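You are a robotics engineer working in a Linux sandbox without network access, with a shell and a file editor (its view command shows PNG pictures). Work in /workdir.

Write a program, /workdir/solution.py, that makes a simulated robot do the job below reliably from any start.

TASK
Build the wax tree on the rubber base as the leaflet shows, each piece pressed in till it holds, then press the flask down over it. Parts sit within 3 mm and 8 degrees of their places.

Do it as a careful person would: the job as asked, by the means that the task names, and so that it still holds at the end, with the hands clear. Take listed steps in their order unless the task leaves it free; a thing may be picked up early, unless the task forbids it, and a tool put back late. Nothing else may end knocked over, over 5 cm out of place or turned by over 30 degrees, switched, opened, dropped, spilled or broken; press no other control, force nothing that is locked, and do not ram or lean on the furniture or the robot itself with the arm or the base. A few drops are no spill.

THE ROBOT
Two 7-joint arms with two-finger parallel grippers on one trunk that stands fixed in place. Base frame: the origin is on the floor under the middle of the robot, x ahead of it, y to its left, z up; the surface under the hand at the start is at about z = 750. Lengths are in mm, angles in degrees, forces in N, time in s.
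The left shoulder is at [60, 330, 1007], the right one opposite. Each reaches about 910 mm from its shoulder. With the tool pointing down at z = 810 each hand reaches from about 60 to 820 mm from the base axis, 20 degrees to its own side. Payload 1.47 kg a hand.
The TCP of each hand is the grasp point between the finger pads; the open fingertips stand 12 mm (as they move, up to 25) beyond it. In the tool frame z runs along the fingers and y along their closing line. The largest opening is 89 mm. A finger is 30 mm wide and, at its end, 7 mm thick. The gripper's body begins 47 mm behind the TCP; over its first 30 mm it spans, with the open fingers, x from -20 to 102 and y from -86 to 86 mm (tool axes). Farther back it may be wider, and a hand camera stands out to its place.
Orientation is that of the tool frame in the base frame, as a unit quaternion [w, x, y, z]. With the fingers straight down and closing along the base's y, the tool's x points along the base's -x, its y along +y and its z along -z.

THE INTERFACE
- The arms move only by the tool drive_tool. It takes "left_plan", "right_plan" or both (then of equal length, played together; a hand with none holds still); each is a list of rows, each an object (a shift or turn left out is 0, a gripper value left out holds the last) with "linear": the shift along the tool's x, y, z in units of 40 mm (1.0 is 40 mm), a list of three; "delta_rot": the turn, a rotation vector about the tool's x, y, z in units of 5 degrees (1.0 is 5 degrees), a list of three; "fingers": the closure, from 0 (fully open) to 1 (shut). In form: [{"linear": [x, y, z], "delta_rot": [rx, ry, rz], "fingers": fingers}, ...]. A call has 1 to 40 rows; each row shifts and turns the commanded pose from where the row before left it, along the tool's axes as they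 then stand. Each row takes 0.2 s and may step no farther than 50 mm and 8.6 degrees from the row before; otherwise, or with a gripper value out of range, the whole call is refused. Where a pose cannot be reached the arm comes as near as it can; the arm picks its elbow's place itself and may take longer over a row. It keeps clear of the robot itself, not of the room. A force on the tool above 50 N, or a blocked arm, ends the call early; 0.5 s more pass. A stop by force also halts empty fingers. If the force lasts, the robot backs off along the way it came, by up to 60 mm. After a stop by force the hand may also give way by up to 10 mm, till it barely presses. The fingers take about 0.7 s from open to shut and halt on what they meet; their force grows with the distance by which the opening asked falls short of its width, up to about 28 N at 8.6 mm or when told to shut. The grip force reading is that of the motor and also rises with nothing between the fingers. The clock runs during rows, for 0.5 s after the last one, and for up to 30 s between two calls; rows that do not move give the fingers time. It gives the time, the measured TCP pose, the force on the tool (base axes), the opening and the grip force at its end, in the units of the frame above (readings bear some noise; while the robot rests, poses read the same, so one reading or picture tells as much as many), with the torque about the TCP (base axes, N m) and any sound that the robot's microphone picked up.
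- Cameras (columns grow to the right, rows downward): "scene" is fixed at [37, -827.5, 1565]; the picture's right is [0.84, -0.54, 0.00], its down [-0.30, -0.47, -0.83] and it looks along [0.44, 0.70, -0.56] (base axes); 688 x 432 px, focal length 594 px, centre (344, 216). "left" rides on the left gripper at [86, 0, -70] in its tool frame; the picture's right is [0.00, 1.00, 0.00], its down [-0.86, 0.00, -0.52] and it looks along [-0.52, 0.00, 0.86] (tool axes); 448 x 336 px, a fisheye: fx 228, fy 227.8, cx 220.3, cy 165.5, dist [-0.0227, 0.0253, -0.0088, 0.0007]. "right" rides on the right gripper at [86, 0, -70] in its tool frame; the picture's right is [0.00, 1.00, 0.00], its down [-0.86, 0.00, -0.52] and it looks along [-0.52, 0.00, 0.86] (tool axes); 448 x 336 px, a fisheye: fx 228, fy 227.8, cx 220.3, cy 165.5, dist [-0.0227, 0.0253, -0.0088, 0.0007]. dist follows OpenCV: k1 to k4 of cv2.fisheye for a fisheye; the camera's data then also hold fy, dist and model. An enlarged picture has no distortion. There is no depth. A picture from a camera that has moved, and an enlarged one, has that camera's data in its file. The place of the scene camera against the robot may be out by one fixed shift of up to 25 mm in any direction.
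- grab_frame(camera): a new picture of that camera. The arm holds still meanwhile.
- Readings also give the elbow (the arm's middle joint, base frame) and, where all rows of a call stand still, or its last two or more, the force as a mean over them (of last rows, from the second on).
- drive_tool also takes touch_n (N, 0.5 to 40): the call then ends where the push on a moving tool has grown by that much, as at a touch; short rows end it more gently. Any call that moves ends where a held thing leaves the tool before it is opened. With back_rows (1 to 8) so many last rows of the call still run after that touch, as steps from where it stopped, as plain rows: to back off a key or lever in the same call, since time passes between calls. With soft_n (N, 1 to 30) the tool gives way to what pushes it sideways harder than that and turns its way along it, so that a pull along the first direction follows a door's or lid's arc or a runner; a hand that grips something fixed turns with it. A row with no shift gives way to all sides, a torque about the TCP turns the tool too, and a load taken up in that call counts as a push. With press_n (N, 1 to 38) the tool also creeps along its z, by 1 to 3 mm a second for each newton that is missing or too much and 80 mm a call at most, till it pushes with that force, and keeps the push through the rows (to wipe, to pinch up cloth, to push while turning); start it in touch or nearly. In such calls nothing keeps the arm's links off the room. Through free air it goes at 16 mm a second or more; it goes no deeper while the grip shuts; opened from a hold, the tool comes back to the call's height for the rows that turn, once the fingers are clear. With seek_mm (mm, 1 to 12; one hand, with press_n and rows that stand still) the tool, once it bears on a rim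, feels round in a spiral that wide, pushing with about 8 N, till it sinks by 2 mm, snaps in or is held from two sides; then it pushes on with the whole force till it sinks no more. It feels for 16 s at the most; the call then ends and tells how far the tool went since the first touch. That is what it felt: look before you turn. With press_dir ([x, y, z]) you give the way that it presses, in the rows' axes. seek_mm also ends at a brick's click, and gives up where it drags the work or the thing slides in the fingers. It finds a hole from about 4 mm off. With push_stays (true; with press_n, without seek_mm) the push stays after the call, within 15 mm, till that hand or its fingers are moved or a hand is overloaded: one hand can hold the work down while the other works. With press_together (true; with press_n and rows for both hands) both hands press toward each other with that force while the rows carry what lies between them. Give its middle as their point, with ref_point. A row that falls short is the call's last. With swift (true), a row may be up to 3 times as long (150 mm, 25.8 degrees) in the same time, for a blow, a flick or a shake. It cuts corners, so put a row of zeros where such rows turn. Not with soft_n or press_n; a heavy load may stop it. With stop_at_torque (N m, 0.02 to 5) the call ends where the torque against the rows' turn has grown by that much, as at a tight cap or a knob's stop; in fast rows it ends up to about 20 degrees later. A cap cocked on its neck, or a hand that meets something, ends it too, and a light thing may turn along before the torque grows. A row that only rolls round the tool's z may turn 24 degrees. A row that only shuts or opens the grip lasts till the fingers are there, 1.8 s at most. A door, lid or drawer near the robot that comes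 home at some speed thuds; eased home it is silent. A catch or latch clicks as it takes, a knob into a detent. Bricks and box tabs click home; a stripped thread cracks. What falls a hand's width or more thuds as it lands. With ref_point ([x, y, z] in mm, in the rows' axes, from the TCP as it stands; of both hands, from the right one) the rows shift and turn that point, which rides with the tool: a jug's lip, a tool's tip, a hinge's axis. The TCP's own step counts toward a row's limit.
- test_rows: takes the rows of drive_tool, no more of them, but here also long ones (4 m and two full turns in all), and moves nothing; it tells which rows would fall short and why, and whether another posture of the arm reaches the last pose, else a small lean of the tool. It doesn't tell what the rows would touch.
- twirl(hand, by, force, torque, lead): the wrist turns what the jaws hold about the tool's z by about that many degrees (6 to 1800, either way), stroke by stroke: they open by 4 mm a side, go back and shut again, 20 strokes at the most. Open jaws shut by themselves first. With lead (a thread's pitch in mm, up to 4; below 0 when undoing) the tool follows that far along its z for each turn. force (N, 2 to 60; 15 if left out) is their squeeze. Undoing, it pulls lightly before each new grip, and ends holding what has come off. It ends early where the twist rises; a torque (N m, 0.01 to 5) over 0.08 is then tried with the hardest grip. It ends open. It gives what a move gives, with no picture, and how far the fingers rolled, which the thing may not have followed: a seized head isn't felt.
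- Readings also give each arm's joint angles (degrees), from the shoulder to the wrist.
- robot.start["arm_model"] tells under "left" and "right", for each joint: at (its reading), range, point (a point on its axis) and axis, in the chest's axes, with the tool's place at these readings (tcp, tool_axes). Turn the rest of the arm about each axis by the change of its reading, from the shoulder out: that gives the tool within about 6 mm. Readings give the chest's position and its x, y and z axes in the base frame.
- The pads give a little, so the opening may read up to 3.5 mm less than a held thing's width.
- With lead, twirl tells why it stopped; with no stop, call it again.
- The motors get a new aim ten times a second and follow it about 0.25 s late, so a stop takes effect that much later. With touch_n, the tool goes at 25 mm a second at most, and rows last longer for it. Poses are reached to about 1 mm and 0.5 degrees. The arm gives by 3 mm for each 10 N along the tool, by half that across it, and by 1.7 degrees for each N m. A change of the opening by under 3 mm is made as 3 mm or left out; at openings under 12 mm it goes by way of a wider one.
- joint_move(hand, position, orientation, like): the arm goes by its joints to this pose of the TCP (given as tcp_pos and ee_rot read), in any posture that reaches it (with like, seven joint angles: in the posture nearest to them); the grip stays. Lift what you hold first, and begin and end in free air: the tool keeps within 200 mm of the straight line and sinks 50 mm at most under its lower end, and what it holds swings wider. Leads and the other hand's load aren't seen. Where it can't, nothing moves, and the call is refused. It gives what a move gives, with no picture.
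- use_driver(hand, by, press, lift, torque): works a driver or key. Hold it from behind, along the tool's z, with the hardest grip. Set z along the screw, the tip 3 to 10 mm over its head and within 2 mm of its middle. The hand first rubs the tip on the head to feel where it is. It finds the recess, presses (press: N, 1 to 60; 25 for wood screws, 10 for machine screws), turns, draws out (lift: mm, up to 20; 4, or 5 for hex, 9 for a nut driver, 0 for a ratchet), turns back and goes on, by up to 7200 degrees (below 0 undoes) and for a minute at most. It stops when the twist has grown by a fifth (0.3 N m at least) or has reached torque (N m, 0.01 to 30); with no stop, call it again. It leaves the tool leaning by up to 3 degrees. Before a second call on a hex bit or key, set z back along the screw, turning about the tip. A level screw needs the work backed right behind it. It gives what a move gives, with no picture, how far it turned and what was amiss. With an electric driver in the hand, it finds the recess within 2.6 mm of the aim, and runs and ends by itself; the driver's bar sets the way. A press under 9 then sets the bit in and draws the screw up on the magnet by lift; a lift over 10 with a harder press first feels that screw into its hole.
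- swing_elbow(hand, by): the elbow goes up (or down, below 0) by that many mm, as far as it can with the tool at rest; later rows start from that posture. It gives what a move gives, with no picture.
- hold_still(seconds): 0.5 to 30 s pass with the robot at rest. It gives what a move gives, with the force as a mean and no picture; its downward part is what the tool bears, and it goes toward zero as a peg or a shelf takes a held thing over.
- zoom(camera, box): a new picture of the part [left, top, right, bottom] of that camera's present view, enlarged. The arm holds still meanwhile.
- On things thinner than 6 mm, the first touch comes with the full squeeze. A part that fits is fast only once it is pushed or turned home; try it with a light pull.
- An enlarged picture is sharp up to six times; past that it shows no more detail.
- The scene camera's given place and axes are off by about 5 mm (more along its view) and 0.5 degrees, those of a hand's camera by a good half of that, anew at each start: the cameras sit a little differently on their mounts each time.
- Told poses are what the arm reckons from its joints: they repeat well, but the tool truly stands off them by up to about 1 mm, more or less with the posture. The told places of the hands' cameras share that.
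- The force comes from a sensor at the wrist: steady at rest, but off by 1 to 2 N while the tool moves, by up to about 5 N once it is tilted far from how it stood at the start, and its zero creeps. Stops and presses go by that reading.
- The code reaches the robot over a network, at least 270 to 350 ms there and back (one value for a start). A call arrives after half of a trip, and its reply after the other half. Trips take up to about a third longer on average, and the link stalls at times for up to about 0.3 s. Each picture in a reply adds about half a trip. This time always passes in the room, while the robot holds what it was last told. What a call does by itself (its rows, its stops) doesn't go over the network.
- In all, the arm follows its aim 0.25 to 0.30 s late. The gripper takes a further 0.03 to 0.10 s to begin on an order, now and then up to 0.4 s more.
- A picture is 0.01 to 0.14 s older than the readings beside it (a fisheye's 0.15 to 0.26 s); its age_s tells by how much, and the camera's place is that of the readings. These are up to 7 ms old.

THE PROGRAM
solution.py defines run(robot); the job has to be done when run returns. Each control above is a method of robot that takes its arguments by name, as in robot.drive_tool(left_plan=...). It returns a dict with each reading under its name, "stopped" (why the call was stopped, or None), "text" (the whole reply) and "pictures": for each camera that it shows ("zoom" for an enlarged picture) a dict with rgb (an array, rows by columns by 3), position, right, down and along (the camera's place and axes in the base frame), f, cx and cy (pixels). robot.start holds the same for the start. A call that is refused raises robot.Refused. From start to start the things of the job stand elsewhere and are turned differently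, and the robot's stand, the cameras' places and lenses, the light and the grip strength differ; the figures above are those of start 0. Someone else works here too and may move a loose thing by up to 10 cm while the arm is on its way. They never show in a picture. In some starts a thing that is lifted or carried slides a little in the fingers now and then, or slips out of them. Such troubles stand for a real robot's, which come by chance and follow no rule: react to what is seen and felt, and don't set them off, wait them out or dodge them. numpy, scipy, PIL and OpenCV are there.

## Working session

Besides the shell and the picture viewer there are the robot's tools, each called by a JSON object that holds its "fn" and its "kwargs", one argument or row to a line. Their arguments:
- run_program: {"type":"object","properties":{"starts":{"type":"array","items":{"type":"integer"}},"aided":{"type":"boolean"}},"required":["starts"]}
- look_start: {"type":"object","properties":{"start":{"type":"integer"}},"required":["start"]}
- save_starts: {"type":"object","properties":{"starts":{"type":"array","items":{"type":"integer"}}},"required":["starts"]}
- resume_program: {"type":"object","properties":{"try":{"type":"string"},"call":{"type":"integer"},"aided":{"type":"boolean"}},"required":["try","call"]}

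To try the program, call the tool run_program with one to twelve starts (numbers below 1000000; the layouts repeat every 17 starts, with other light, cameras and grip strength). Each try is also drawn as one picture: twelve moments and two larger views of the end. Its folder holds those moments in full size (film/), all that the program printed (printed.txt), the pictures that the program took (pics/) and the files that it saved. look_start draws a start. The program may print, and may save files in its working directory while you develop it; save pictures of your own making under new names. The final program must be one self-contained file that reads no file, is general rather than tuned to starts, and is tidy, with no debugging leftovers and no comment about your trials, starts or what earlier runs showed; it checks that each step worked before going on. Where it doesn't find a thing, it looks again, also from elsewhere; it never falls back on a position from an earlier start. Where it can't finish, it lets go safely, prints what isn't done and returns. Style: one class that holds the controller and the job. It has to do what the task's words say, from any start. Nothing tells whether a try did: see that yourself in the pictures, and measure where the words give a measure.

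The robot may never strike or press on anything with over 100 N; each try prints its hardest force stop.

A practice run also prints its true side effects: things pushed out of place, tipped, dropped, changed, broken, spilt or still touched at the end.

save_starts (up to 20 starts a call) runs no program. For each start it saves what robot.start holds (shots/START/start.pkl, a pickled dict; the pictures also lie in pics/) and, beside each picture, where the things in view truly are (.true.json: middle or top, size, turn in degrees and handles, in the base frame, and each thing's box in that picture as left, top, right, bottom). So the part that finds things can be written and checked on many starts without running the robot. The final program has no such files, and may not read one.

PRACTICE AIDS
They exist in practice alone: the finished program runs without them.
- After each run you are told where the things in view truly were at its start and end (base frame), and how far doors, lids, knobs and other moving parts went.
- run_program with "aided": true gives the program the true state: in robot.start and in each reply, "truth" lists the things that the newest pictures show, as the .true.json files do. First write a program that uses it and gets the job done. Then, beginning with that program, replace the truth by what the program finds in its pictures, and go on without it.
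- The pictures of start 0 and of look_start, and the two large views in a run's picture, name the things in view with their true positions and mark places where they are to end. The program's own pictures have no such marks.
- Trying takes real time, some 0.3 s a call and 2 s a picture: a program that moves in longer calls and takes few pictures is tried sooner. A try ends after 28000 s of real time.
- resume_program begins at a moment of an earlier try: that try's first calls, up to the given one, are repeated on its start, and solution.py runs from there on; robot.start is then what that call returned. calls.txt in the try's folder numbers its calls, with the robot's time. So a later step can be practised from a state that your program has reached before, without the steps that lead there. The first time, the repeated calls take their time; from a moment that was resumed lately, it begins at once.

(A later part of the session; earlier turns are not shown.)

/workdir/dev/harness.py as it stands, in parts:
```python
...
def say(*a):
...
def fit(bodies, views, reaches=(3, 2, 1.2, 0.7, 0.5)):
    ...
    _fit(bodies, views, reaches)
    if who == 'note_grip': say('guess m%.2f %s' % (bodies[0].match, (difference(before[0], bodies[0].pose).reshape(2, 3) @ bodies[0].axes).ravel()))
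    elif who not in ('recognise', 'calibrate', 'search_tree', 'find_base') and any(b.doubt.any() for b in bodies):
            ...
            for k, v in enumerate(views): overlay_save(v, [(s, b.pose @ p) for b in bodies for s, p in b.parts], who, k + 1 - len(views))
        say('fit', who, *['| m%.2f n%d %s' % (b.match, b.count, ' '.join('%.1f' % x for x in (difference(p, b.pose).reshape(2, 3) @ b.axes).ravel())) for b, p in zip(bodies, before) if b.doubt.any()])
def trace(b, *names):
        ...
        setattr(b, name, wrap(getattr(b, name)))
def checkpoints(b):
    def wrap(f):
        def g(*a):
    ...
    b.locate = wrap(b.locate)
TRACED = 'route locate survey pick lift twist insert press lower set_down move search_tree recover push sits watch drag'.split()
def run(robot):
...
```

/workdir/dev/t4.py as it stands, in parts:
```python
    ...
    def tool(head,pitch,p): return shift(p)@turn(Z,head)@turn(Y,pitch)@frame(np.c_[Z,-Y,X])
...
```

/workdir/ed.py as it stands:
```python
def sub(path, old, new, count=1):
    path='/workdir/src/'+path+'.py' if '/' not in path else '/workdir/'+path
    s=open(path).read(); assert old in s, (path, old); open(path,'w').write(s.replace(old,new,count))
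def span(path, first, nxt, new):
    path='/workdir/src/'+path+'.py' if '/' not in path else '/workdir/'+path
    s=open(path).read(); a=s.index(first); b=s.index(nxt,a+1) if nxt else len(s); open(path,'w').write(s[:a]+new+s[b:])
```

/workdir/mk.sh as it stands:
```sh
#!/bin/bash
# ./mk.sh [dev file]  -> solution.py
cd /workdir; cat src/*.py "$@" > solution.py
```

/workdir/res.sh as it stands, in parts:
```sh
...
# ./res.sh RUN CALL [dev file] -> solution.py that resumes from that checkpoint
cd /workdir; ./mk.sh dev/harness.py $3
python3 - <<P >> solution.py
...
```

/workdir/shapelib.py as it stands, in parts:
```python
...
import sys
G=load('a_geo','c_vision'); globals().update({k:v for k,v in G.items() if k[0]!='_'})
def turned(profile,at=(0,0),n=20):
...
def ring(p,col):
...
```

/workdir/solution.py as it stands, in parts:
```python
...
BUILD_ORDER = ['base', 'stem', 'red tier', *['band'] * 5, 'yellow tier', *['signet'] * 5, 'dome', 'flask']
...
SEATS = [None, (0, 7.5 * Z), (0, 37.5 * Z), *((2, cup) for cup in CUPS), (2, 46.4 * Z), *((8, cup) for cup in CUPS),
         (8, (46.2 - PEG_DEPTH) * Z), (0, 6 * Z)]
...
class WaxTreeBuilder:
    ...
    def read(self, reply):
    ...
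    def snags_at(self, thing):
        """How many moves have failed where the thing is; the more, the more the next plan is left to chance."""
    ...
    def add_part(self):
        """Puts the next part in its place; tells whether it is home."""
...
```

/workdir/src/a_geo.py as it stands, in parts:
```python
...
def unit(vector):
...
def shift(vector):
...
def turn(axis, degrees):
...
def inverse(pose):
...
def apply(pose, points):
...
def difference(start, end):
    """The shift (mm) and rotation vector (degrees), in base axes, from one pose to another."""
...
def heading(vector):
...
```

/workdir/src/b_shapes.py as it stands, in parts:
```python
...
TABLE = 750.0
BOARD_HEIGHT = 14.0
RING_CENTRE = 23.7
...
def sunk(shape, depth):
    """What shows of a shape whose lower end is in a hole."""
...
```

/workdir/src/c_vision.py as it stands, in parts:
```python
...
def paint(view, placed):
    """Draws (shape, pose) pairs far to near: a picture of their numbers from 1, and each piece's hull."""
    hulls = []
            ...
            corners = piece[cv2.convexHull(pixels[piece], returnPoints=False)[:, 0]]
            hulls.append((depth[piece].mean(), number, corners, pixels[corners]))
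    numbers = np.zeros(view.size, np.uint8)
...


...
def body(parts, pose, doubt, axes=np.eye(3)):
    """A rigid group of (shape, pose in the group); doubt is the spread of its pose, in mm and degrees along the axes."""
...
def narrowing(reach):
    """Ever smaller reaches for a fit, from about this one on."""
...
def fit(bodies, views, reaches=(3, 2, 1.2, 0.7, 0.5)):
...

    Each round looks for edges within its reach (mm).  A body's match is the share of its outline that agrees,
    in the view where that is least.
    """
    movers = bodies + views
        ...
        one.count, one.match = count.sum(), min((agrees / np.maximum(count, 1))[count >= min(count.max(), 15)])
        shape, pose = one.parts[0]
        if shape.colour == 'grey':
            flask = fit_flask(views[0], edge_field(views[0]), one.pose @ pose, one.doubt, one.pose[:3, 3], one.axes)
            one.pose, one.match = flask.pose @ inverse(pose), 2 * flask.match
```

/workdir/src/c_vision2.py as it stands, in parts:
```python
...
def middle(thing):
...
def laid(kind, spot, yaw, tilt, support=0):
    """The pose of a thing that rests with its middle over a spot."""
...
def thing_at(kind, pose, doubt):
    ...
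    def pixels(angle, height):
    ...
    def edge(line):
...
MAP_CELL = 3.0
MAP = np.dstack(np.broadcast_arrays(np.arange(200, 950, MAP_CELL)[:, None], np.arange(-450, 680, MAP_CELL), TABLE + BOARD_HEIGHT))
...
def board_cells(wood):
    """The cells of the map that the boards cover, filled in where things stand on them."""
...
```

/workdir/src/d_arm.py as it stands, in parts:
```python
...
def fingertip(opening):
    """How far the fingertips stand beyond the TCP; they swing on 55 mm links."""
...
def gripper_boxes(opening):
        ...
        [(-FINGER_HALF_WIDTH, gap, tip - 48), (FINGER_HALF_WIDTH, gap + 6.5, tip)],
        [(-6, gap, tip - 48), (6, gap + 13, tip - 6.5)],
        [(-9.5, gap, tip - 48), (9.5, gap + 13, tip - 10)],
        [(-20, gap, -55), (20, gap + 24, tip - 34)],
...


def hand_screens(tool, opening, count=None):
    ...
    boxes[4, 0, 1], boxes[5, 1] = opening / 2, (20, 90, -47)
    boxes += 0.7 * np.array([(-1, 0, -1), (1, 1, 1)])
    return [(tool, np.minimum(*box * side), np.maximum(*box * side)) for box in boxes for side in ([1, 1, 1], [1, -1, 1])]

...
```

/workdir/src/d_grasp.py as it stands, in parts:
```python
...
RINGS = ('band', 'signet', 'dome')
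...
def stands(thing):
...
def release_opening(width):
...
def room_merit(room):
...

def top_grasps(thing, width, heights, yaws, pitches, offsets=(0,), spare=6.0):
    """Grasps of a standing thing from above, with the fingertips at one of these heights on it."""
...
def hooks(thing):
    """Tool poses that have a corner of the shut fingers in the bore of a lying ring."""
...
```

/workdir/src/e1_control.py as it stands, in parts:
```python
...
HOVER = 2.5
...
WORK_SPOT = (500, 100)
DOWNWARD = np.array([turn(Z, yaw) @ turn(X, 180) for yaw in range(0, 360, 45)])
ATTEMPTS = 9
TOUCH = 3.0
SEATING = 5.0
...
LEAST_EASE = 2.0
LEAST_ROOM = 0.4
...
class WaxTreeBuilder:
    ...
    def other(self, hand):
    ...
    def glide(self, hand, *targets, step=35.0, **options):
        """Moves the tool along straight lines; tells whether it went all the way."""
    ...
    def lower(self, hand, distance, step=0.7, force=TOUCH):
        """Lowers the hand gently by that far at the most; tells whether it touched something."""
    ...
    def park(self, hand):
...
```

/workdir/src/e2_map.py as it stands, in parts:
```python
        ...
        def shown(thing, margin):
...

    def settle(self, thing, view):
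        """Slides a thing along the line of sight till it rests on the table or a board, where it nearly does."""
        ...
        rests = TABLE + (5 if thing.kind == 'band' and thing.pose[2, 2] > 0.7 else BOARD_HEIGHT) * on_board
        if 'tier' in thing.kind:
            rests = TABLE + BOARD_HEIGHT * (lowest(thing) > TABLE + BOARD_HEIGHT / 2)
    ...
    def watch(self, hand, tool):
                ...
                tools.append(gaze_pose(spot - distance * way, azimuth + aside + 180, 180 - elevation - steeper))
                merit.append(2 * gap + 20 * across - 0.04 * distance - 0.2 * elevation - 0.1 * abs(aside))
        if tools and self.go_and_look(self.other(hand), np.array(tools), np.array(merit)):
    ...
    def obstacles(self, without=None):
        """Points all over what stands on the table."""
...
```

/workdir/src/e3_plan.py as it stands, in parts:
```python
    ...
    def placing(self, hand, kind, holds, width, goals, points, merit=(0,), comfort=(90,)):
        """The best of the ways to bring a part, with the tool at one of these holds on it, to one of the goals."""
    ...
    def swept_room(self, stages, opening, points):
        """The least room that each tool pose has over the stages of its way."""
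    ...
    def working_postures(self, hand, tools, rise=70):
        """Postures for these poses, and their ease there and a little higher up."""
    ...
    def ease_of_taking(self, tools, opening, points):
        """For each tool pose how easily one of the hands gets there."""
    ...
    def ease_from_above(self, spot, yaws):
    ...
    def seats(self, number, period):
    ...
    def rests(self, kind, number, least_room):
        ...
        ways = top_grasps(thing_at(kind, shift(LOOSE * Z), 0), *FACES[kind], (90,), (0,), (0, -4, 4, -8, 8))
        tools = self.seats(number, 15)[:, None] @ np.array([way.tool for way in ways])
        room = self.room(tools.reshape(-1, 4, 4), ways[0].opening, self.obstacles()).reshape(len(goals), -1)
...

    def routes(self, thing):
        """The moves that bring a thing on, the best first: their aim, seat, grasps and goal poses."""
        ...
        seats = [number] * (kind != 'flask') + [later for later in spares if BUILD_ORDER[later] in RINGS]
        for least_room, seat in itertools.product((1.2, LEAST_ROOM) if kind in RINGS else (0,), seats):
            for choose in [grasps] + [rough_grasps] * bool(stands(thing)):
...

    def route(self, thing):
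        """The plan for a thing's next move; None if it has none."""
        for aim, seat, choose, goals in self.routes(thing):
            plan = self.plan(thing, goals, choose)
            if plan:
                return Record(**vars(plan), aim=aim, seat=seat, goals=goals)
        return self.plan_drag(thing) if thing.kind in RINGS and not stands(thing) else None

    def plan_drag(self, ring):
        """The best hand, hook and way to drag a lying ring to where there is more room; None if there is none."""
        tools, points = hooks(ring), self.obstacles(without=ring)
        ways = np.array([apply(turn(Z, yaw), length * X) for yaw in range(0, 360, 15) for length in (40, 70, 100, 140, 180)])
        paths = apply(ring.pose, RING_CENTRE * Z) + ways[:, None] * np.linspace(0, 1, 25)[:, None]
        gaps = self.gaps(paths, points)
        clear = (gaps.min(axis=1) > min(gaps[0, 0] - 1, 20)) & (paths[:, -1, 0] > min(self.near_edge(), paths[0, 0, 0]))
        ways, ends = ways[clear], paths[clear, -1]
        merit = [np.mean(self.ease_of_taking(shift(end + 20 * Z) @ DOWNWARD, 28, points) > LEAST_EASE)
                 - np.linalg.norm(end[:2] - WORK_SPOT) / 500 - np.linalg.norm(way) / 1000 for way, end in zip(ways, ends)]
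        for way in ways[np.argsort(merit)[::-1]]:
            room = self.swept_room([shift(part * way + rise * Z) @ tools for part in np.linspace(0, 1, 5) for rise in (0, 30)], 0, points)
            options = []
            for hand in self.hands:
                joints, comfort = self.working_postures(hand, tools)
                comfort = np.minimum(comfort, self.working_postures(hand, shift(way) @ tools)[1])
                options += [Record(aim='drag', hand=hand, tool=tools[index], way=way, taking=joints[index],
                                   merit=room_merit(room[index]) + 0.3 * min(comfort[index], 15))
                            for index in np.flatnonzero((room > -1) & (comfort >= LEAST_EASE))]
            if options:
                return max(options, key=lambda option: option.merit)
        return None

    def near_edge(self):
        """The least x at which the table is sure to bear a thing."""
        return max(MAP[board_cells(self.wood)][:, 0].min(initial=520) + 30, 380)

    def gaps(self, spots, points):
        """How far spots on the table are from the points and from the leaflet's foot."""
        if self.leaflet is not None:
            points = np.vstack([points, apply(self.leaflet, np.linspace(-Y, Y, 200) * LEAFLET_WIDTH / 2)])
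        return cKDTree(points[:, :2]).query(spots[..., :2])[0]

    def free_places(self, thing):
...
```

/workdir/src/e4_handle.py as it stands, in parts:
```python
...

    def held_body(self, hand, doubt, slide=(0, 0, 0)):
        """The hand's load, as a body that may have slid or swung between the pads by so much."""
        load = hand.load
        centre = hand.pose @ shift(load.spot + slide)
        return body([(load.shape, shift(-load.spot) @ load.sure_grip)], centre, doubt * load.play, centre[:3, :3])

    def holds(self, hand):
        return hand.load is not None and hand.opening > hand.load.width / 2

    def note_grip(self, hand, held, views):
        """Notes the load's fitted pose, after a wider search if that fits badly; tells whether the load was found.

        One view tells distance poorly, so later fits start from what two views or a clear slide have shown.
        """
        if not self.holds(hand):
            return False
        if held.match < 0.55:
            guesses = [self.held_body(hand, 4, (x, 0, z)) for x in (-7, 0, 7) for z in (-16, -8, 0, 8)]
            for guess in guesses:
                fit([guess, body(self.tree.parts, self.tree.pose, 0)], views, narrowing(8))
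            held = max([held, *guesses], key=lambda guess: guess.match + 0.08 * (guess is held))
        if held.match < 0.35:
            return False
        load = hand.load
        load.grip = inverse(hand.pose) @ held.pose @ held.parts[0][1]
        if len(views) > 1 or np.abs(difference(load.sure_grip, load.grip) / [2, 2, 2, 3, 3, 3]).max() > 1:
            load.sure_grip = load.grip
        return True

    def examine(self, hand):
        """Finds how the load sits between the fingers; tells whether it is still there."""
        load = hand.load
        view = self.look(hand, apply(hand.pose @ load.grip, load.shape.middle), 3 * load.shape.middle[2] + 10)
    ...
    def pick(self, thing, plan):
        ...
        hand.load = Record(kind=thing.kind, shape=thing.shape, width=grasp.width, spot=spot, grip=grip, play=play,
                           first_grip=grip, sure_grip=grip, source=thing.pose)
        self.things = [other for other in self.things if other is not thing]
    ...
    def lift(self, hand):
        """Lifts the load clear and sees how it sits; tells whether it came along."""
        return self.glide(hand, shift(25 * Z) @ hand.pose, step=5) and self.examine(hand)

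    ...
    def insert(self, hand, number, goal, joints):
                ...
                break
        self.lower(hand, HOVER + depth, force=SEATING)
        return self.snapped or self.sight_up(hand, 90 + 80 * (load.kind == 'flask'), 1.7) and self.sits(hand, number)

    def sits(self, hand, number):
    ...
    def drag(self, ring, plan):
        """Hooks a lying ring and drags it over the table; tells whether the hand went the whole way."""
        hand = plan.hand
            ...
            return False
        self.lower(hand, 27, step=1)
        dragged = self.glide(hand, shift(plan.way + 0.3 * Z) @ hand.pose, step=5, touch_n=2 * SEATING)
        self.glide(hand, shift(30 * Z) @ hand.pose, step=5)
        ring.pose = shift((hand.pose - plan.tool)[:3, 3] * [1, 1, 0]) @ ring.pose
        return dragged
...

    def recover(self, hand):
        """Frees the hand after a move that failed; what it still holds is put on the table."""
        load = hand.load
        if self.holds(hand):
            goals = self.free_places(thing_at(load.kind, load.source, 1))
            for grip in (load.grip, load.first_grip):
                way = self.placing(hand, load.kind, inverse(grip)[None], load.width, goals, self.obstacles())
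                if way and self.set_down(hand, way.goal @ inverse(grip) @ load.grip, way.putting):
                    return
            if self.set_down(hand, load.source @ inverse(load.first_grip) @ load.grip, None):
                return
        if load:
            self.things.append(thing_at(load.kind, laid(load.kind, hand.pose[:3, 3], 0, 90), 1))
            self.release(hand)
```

View /workdir/v/m.jpg

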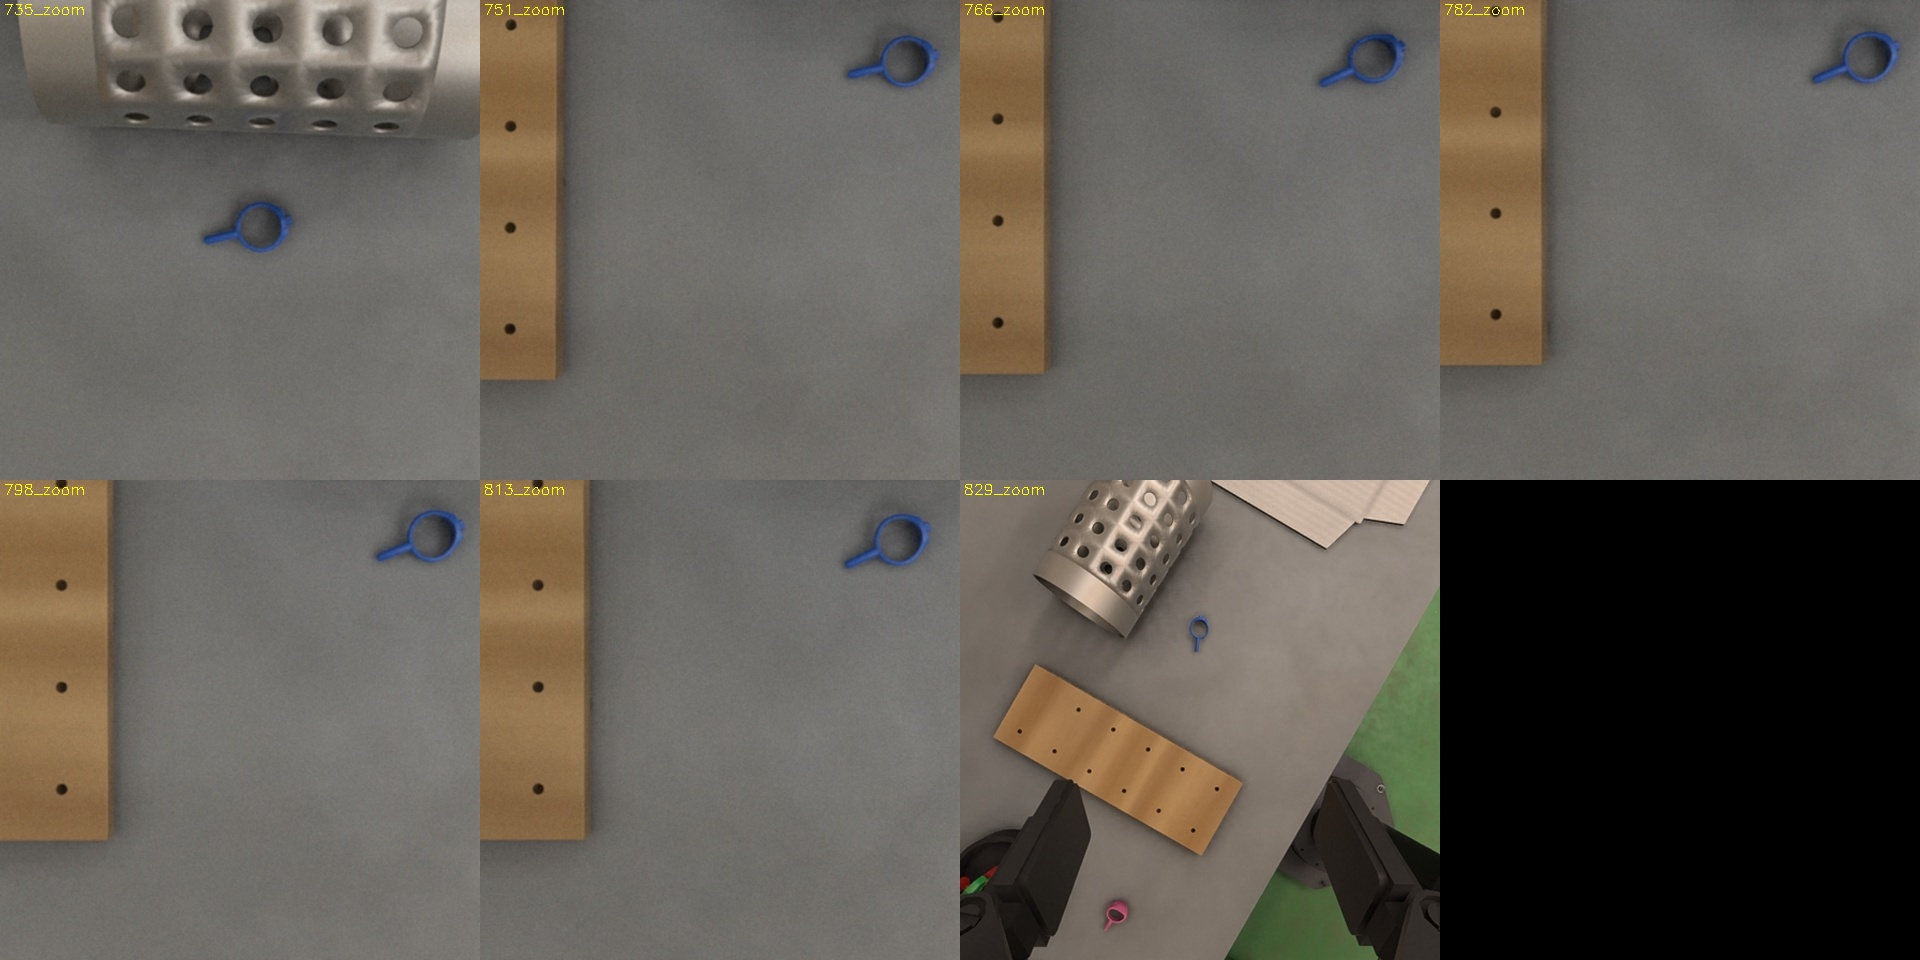

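```bash
cd /workdir && mkdir -p bak/src_025 && cp src/*.py bak/src_025/ && cat > /tmp/e.py <<'EOF'
from ed import *
# painting and fitting
sub('c_vision', '''    """Draws (shape, pose) pairs far to near: a picture of their numbers from 1, and each piece's hull."""''',
 '''    """Draws (shape, pose) pairs far to near, the flask over all: a picture of their numbers from 1, and each piece's hull."""''')
sub('c_vision', "hulls.append((depth[piece].mean(), number, corners, pixels[corners]))",
 "hulls.append((depth[piece].mean() * (shape.colour != 'grey'), number, corners, pixels[corners]))")
sub('c_vision', '''    Each round looks for edges within its reach (mm).  A body's match is the share of its outline that agrees,
    in the view where that is least.
''', '''    Each round looks for edges within its reach (mm).  A body's match is the share of its outline that agrees,
    in the view where that is least; its support is how many points agree in all, less some for those that don't.
''')
sub('c_vision', '''        shape, pose = one.parts[0]
        if shape.colour == 'grey':''', '''        one.support = agrees.sum() - 0.5 * (count - agrees).sum()
        shape, pose = one.parts[0]
        if shape.colour == 'grey':''')
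sub('c_vision', "one.pose, one.match = flask.pose @ inverse(pose), 2 * flask.match", "one.pose, one.match, one.support = flask.pose @ inverse(pose), 2 * flask.match, flask.match - 0.17")
sub('d_arm', "boxes += 0.7 * np.array([(-1, 0, -1), (1, 1, 1)])", "boxes += np.array([[-0.7], [0.7]])")
sub('d_arm', "(6, gap + 13, tip - 6.5)", "(6, gap + 13.4, tip - 6.5)")
sub('d_arm', "(9.5, gap + 13, tip - 10)", "(9.5, gap + 13.4, tip - 10)")
sub('d_grasp', "pitches, offsets=(0,), spare=6.0)", "pitches, offsets=(0,), spare=5.0)")
# held loads
span('e4_handle', "    def held_body(", "    def examine(", '''    def held_body(self, hand, doubt, slide=(0, 0, 0)):
        """The hand's load, as a body that may have slid or swung between the pads by so much."""
        load = hand.load
        centre = hand.pose @ shift(load.spot + slide)
        showing = sunk(load.shape, load.sunk)
        return body([(showing, shift(-load.spot) @ load.sure_grip)], centre, doubt * load.play, centre[:3, :3])

    def holds(self, hand):
        return hand.load is not None and hand.opening > hand.load.width / 2

    def note_grip(self, hand, held, views):
        """Notes the load's fitted pose, after a wider search if that fits badly; tells whether the load was found.

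        One view tells distance poorly, so later fits start from what two views or a clear slide have shown.
        """
        if not self.holds(hand):
            return False
        if held.match < 0.5:
            guesses = [self.held_body(hand, 4, (x, 0, z)) for x in (-7, 0, 7) for z in (-16, -8, 0, 8)]
            for guess in guesses:
                fit([guess, body(self.tree.parts, self.tree.pose, 0)], views, narrowing(8))
            best = max(guesses, key=lambda guess: guess.support)
            held = best if best.support > held.support + 0.15 * held.count else held
        if held.support <= 0:
            return False
        load = hand.load
        load.grip = inverse(hand.pose) @ held.pose @ held.parts[0][1]
        if len(views) > 1 or np.abs(difference(load.sure_grip, load.grip) / [2, 2, 2, 3, 3, 3]).max() > 1:
            load.sure_grip = load.grip
        return True

''')
sub('e4_handle', "first_grip=grip, sure_grip=grip, source=thing.pose)", "first_grip=grip, sure_grip=grip, source=thing.pose, sunk=0)")
sub('e4_handle', '''        return self.glide(hand, shift(25 * Z) @ hand.pose, step=5) and self.examine(hand)''',
'''        hand.load.sunk = 0
        return self.holds(hand) and self.glide(hand, shift(25 * Z) @ hand.pose, step=5) and self.examine(hand)''')
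sub('e4_handle', '''        self.lower(hand, HOVER + depth, force=SEATING)
''', '''        self.lower(hand, HOVER + depth, force=SEATING)
        load.sunk = (over(0) - hand.pose)[2, 3] * ('tier' not in load.kind)
''')
span('e4_handle', "        self.lower(hand, 27, step=1)", "        self.glide(hand, shift(30 * Z)", '''        self.lower(hand, 25 + plan.sinking, step=1)
        dragged = self.glide(hand, shift(plan.way) @ hand.pose, step=5, touch_n=2 * SEATING)
''')
sub('e4_handle', '''"""Hooks a lying ring and drags it over the table; tells whether the hand went the whole way."""''', '''"""Sweeps the shut fingers along the table, through or against a ring; tells whether they went the whole way."""''')
sub('e4_handle', "ring.pose = shift((hand.pose - plan.tool)[:3, 3] * [1, 1, 0]) @ ring.pose", "ring.pose = shift((hand.pose - plan.tool)[:3, 3] * [1, 1, 0] * (not stands(ring))) @ ring.pose")
span('e4_handle', "    def recover(", None, '''    def recover(self, hand):
        """Frees the hand after a move that failed; what it still holds is put on the table."""
        load = hand.load
        if self.holds(hand):
            self.park(self.other(hand))
            goals = self.free_places(thing_at(load.kind, load.source, 1))
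            for grip in (load.grip, load.first_grip):
                way = self.placing(hand, load.kind, inverse(grip)[None], load.width, goals, self.obstacles())
                if way and self.set_down(hand, way.goal @ inverse(grip) @ load.grip, way.putting):
                    return
            if self.set_down(hand, load.source @ inverse(load.first_grip) @ load.grip, None):
                return
            while hand.pose[2, 3] > TABLE and not self.lower(hand, 75, step=2):
                pass
        if load:
            self.things.append(thing_at(load.kind, laid(load.kind, hand.pose[:3, 3], 0, 90), 1))
            self.release(hand)
''')
sub('e4_handle', '''            while hand.pose[2, 3] > TABLE and not self.lower(hand, 75, step=2):
                pass
''', '''            any(self.lower(hand, 75, step=2) for _ in range(6))
''')
# watcher
sub('e2_map', "merit.append(2 * gap + 20 * across - 0.04 * distance", "merit.append(2 * gap + 10 * across + 15 * abs(way @ tool[:3, 1]) - 0.04 * distance")
# resting places
span('e3_plan', "        tools = self.seats(number, 15)[:, None]", "    def routes(", '''        tools, points = (self.seats(number, 15)[:, None] @ np.array([way.tool for way in ways])).reshape(-1, 4, 4), self.obstacles()
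        taking, leaving = (self.room(tools, opening, points).reshape(len(goals), -1)
                           for opening in (ways[0].opening, release_opening(ways[0].width)))
        home = np.where(goals[:, :3, 0] @ goals[0, :3, 0] > 0, 0, len(goals) // 2)
        comfort = self.ease_from_above(goals[0, :3, 3] + 45 * Z, [heading(goal[:3, 0]) for goal in goals])
        return goals[(comfort >= min(comfort.max() - 2, 8)) & np.any((taking > least_room) & (leaving[home] > min(least_room, 1)), axis=1)]

''')
sub('e3_plan', "itertools.product((1.2, LEAST_ROOM) if kind in RINGS else (0,), seats)", "itertools.product((1.6, LEAST_ROOM) if kind in RINGS else (0,), seats)")
span('e3_plan', "    def route(self", "    def near_edge(", '''    def route(self, thing):
        """The plan for a thing's next move; None if it has none."""
        if thing.kind in RINGS and stands(thing) and not (thing.seat or self.on_board(thing)):
            return self.plan_topple(thing)
        for aim, seat, choose, goals in self.routes(thing):
            plan = self.plan(thing, goals, choose)
            if plan:
                return Record(**vars(plan), aim=aim, seat=seat, goals=goals)
        return self.plan_drag(thing) if thing.kind in RINGS and not stands(thing) else None

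    def plan_sweep(self, tools, way, sinking, points):
        """The best hand and pose to take the shut fingers along a way, after sinking by so much; None if there is none."""
        room = self.swept_room([shift(part * way + rise * Z) @ tools for part in np.linspace(0, 1, 5) for rise in (0, 30)], 0, points)
        options = []
        for hand in self.hands:
            joints, comfort = self.working_postures(hand, tools)
            comfort = np.minimum(comfort, self.working_postures(hand, shift(way) @ tools)[1])
            options += [Record(aim='drag', hand=hand, tool=tools[index], way=way, sinking=sinking, taking=joints[index],
                               merit=room_merit(room[index]) + 0.3 * min(comfort[index], 15))
                        for index in np.flatnonzero((room > -1) & (comfort >= LEAST_EASE))]
        return max(options, key=lambda option: option.merit, default=None)

    def plan_topple(self, ring):
        """A sweep that lays flat a ring that stands on its edge; None if there is none."""
        plans = [self.plan_sweep(shift(-way / 2) @ pushers(ring), way, 0, self.obstacles(without=ring))
                 for way in (side * 40 * unit(ring.pose[:3, 0] * [1, 1, 0]) for side in (1, -1))]
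        return max(filter(None, plans), key=lambda plan: plan.merit, default=None)

    def plan_drag(self, ring):
        """A sweep that drags a lying ring to where there is more room; None if there is none."""
        points = self.obstacles(without=ring)
        ways = np.array([apply(turn(Z, yaw), length * X) for yaw in range(0, 360, 15) for length in (40, 70, 100, 140, 180)])
        paths = apply(ring.pose, RING_CENTRE * Z) + ways[:, None] * np.linspace(0, 1, 25)[:, None]
        gaps = self.gaps(paths, points)
        clear = (gaps.min(axis=1) > min(gaps[0, 0] - 1, 20)) & (paths[:, -1, 0] > min(self.near_edge(), paths[0, 0, 0]))
        ways, ends = ways[clear], paths[clear, -1]
        merit = [np.mean(self.ease_of_taking(shift(end + 20 * Z) @ DOWNWARD, 28, points) > LEAST_EASE)
                 - np.linalg.norm(end[:2] - WORK_SPOT) / 500 - np.linalg.norm(way) / 1000 for way, end in zip(ways, ends)]
        return next(filter(None, (self.plan_sweep(hooks(ring), way, 10, points) for way in ways[np.argsort(merit)[::-1]])), None)

''')
open('/workdir/src/d_grasp.py','a').write('''

def pushers(thing):
    """Tool poses that have the shut fingers' tips, flat side on, at the top of a ring that stands on its edge."""
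    place = shift([*apply(thing.pose, RING_CENTRE * Z)[:2], TABLE + 14]) @ turn(Z, heading(thing.pose[:3, 0]))
    return np.array([place @ turn(Z, yaw) @ turn(Y, 180 + pitch) @ shift(-fingertip(0) * Z) for yaw in (90, -90) for pitch in (0, 25, -25)])


''')
span('e2_map', "    def settle(self", "        if 'tier' in thing.kind:", '''    def on_board(self, thing):
        cell = np.clip(np.round((middle(thing) - MAP[0, 0])[:2] / MAP_CELL), 0, np.array(MAP.shape[:2]) - 1)
        return board_cells(self.wood)[tuple(np.int32(cell))]

    def settle(self, thing, view):
        """Slides a thing along the line of sight till it rests on the table or a board, where it nearly does."""
        rests = TABLE + (5 if thing.kind == 'band' and thing.pose[2, 2] > 0.7 else BOARD_HEIGHT) * self.on_board(thing)
''')
sub('e1_control', "ATTEMPTS = 9", "ATTEMPTS = 14")
EOF
python3 /tmp/e.py 2>&1 || (cd /workdir && PYTHONPATH=/workdir python3 /tmp/e.py); grep -n "sinking" src/*.py | wc -l; tail -12 src/d_grasp.py; cat bench.py | head -40; cat t_plan.py
```

```text
4
    """Tool poses that have a corner of the shut fingers in the bore of a lying ring."""
    corner = np.array([-FINGER_HALF_WIDTH, 0, fingertip(0)])
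    centre = apply(thing.pose, RING_CENTRE * Z)
    return np.array([shift(centre) @ turn(Z, yaw) @ turn(Y, 225) @ shift(-corner) for yaw in range(0, 360, 10)])


def pushers(thing):
    """Tool poses that have the shut fingers' tips, flat side on, at the top of a ring that stands on its edge."""
    place = shift([*apply(thing.pose, RING_CENTRE * Z)[:2], TABLE + 14]) @ turn(Z, heading(thing.pose[:3, 0]))
    return np.array([place @ turn(Z, yaw) @ turn(Y, 180 + pitch) @ shift(-fingertip(0) * Z) for yaw in (90, -90) for pitch in (0, 25, -25)])


from dbg import *
import time
G=loadall(); globals().update(G)
MAPS=pickle.load(open('maps.pkl','rb'))
def builder(n):
    b=WaxTreeBuilder(Record(start=pickle.load(open(f'shots/{n}/start.pkl','rb')))); m=MAPS[n]
    b.things=[thing_at(k,P,1) for k,P in m['things']]; b.wood=m['wood'].copy(); b.leaflet=m['leaflet']; b.wall=m['wall']
    base=[t for t in b.things if t.kind=='base'][0]; b.things=[t for t in b.things if t is not base]
    b.tree=body([(SHAPES['base'],np.eye(4))],base.pose,1)
    if b.leaflet is not None: b.front=apply(b.leaflet,[(0,-210,0),(0,210,0)])[:,0].min()-50
    return b
from bench import *
from multiprocessing import Pool
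import sys
def one(n):
    b=builder(n); t0=time.time(); hd=b.best_heading(); b.tree.pose=b.tree.pose@turn(Z,hd); out=['S%d h%d'%(n,hd)]
    for kind in BUILD_ORDER[1:-1]:
        t=min([t for t in b.things if t.kind==kind],key=lambda t:np.linalg.norm(middle(t)[:2]-WORK_SPOT)); s=kind[:2]+':'
        for k in range(4):
            p=b.route(t)
            if p is None: s+='STUCK%s'%np.int32(middle(t)[:2]); break
            if p.aim=='drag': s+='D%s%s'%(p.hand.name[0].upper(),np.int32(p.way[:2])); t.pose=shift(p.way)@t.pose; continue
            top=p.aim=='seat' and p.goal[2,3]>865 and kind!='dome'
            s+=('T' if top else p.aim[0])+p.hand.name[0].upper()+{'grasps':'','rough_grasps':'~','end_grasps':'!'}[p.choose.__name__]
            if min(p.room,p.there)<1.5 or p.comfort<8: s+='(%.1f,%.1f,e%.0f)'%(p.room,p.there,p.comfort)
            if p.aim=='home': break
            t.pose=p.goal; t.seat=p.seat
            if t.seat: t.pose=shift((1.5-(8 if kind=='stem' else 3))*Z)@t.pose
        out.append(s); b.things=[u for u in b.things if u is not t]
        b.tree.parts.append((SHAPES[kind],b.seat(len(b.tree.parts))))
    return ' '.join(out)+' %.0fs'%(time.time()-t0)
if __name__=='__main__':
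    with Pool(2) as P:
        for r in P.imap(one,[int(a) for a in sys.argv[1:]] or range(17)): print(r)
```

```bash
cd /workdir && cat > /tmp/e.py <<'EOF'
from ed import *
sub('e3_plan', "if thing.kind in RINGS and stands(thing) and not (thing.seat or self.on_board(thing)):", "if thing.kind in RINGS and stands(thing) and self.snags_at(thing) % 2 and not (thing.seat or self.on_board(thing)):")
sub('dev/harness.py', "say('guess m%.2f %s' % (bodies[0].match, (", "say('guess m%.2f s%.0f %s' % (bodies[0].match, bodies[0].support, (")
sub('dev/harness.py', "'| m%.2f n%d %s' % (b.match, b.count, ", "'| m%.2f n%d s%.0f %s' % (b.match, b.count, b.support, ")
sub('dev/harness.py', "TRACED = 'route", '''def grips(b):
    def wrap(f):
        def g(hand, held, views):
            before = hand.load.grip; r = f(hand, held, views); d = difference(before, hand.load.grip)
            if held.match < 0.5 or not r or np.abs(d / [2, 2, 2, 6, 6, 6]).max() > 1: say('GRIP', r if r else '!! lost', 'm%.2f' % held.match, d)
            return r
        return g
    b.note_grip = wrap(b.note_grip)
TRACED = 'route''')
sub('dev/harness.py', "checkpoints(b)\n        if 'exp", "checkpoints(b); grips(b)\n        if 'exp")
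EOF
PYTHONPATH=. python3 /tmp/e.py; cat > dev/flask.py <<'EOF'

BUILD_ORDER[1], BUILD_ORDER[-1] = BUILD_ORDER[-1], BUILD_ORDER[1]; SEATS[1] = SEATS[-1]
MOST_SNAGS = 3
def experiment(b):
    b.add_part(); say('flask', b.add_part())
    for h in b.hands: b.park(h)
EOF
./mk.sh dev/harness.py dev/flask.py; python3 -c "
import ast;ast.parse(open('solution.py').read())"
```

```text
(no output)
```

{"fn": "run_program", "kwargs": {
  "starts": [0,1,2]
}}

```text
start 0: the program ran to its end; ended at 117 s after 56 calls; force stops 0; side effects: none; picture: runs/026_start0/film.png
truly, at the start (base frame, mm): rubber sprue base middle [449.0, 167.0, 762.0], turned -129.0 degrees; wax stem middle [558.0, 143.0, 756.0], turned -123.0 degrees; red wax tier middle [628.0, 396.0, 792.0], turned -129.0 degrees; wax band middle [435.0, 24.0, 772.0], turned -90.0 degrees; wax band middle [475.0, -24.0, 772.0], turned -90.0 degrees; wax band middle [515.0, 24.0, 772.0], turned -90.0 degrees; wax band middle [555.0, -24.0, 772.0], turned -90.0 degrees; wax band middle [595.0, 24.0, 772.0], turned -90.0 degrees; yellow wax tier middle [668.0, 202.0, 773.0], turned -43.0 degrees; wax signet middle [691.0, 112.0, 753.0], turned -30.0 degrees; wax signet middle [378.0, 341.0, 753.0], turned 105.0 degrees; wax signet middle [695.0, 44.0, 753.0], turned 95.0 degrees; wax signet middle [397.0, -51.0, 753.0], turned -148.0 degrees; wax signet middle [577.0, 215.0, 753.0], turned 152.0 degrees; wax dome middle [511.0, -55.0, 754.0], turned -112.0 degrees; perforated flask middle [614.0, -151.0, 794.0], turned 53.0 degrees
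truly, at the end (base frame, mm): rubber sprue base middle [449.0, 167.0, 762.0], turned -129.0 degrees; wax stem middle [558.0, 143.0, 756.0], turned -123.0 degrees; red wax tier middle [628.0, 396.0, 792.0], turned -129.0 degrees; wax band middle [435.0, 24.0, 772.0], turned -90.0 degrees; wax band middle [475.0, -24.0, 772.0], turned -90.0 degrees; wax band middle [515.0, 24.0, 772.0], turned -90.0 degrees; wax band middle [555.0, -24.0, 772.0], turned -90.0 degrees; wax band middle [595.0, 24.0, 772.0], turned -90.0 degrees; yellow wax tier middle [668.0, 202.0, 773.0], turned -43.0 degrees; wax signet middle [691.0, 112.0, 753.0], turned -30.0 degrees; wax signet middle [378.0, 341.0, 753.0], turned 105.0 degrees; wax signet middle [695.0, 44.0, 753.0], turned 95.0 degrees; wax signet middle [397.0, -51.0, 753.0], turned -148.0 degrees; wax signet middle [577.0, 215.0, 753.0], turned 152.0 degrees; wax dome middle [511.0, -55.0, 754.0], turned -112.0 degrees; perforated flask middle [614.0, -151.0, 794.0], turned 53.0 degrees

start 1: the program ran to its end; ended at 324 s after 160 calls; force stops 0; side effects: none; picture: runs/026_start1/film.png
truly, at the start (base frame, mm): rubber sprue base middle [613.0, 169.0, 762.0], turned -175.0 degrees; wax stem middle [457.0, 144.0, 756.0], turned 16.0 degrees; red wax tier middle [544.0, 441.0, 785.0], turned -12.0 degrees; wax band middle [485.0, 24.0, 772.0], turned -90.0 degrees; wax band middle [525.0, -24.0, 772.0], turned -90.0 degrees; wax band middle [565.0, 24.0, 772.0], turned -90.0 degrees; wax band middle [605.0, -24.0, 772.0], turned -90.0 degrees; wax band middle [645.0, 24.0, 772.0], turned -90.0 degrees; yellow wax tier middle [691.0, 422.0, 773.0], turned -85.0 degrees; wax signet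 middle [542.0, -68.0, 753.0], turned 125.0 degrees; wax signet middle [420.0, 0.0, 753.0], turned 148.0 degrees; wax signet middle [622.0, 81.0, 753.0], turned -172.0 degrees; wax signet middle [501.0, -143.0, 753.0], turned -3.0 degrees; wax signet middle [595.0, -178.0, 753.0], turned 14.0 degrees; wax dome middle [510.0, 147.0, 754.0], turned -5.0 degrees; perforated flask middle [674.0, -183.0, 794.0], turned -179.0 degrees
truly, at the end (base frame, mm): rubber sprue base middle [617.0, 168.0, 762.0], turned -175.0 degrees; wax stem middle [457.0, 144.0, 756.0], turned 16.0 degrees; red wax tier middle [544.0, 441.0, 785.0], turned -12.0 degrees; wax band middle [485.0, 24.0, 772.0], turned -90.0 degrees; wax band middle [525.0, -24.0, 772.0], turned -90.0 degrees; wax band middle [565.0, 24.0, 772.0], turned -90.0 degrees; wax band middle [605.0, -24.0, 772.0], turned -90.0 degrees; wax band middle [645.0, 24.0, 772.0], turned -90.0 degrees; yellow wax tier middle [691.0, 422.0, 773.0], turned -85.0 degrees; wax signet middle [542.0, -68.0, 753.0], turned 125.0 degrees; wax signet middle [420.0, 0.0, 753.0], turned 148.0 degrees; wax signet middle [622.0, 81.0, 753.0], turned -172.0 degrees; wax signet middle [501.0, -143.0, 753.0], turned -3.0 degrees; wax signet middle [594.0, -178.0, 753.0], turned 14.0 degrees; wax dome middle [510.0, 147.0, 754.0], turned -5.0 degrees; perforated flask middle [618.0, 168.0, 834.0], turned -180.0 degrees

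start 2: the program ran to its end; ended at 121 s after 56 calls; force stops 0; side effects: none; picture: runs/026_start2/film.png
truly, at the start (base frame, mm): rubber sprue base middle [749.0, 256.0, 762.0], turned 171.0 degrees; wax stem middle [608.0, 224.0, 756.0], turned -63.0 degrees; red wax tier middle [565.0, 505.0, 778.0], turned -116.0 degrees; wax band middle [535.0, 124.0, 772.0], turned -90.0 degrees; wax band middle [575.0, 76.0, 772.0], turned -90.0 degrees; wax band middle [615.0, 124.0, 772.0], turned -90.0 degrees; wax band middle [655.0, 76.0, 772.0], turned -90.0 degrees; wax band middle [695.0, 124.0, 772.0], turned -90.0 degrees; yellow wax tier middle [621.0, 400.0, 787.0], turned 151.0 degrees; wax signet middle [613.0, -10.0, 753.0], turned -133.0 degrees; wax signet middle [538.0, 268.0, 753.0], turned 53.0 degrees; wax signet middle [486.0, 72.0, 753.0], turned 125.0 degrees; wax signet middle [493.0, -12.0, 753.0], turned -159.0 degrees; wax signet middle [563.0, 200.0, 753.0], turned 164.0 degrees; wax dome middle [552.0, -29.0, 754.0], turned 12.0 degrees; perforated flask middle [819.0, -90.0, 794.0], turned -133.0 degrees
truly, at the end (base frame, mm): rubber sprue base middle [749.0, 256.0, 762.0], turned 171.0 degrees; wax stem middle [608.0, 224.0, 756.0], turned -63.0 degrees; red wax tier middle [565.0, 505.0, 778.0], turned -116.0 degrees; wax band middle [535.0, 124.0, 772.0], turned -90.0 degrees; wax band middle [575.0, 76.0, 772.0], turned -90.0 degrees; wax band middle [615.0, 124.0, 772.0], turned -90.0 degrees; wax band middle [655.0, 76.0, 772.0], turned -90.0 degrees; wax band middle [695.0, 124.0, 772.0], turned -90.0 degrees; yellow wax tier middle [621.0, 400.0, 787.0], turned 151.0 degrees; wax signet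 middle [613.0, -10.0, 753.0], turned -133.0 degrees; wax signet middle [538.0, 268.0, 753.0], turned 53.0 degrees; wax signet middle [486.0, 72.0, 753.0], turned 125.0 degrees; wax signet middle [493.0, -12.0, 753.0], turned -159.0 degrees; wax signet middle [563.0, 200.0, 753.0], turned 164.0 degrees; wax dome middle [552.0, -29.0, 754.0], turned 12.0 degrees; perforated flask middle [819.0, -90.0, 794.0], turned -133.0 degrees
```

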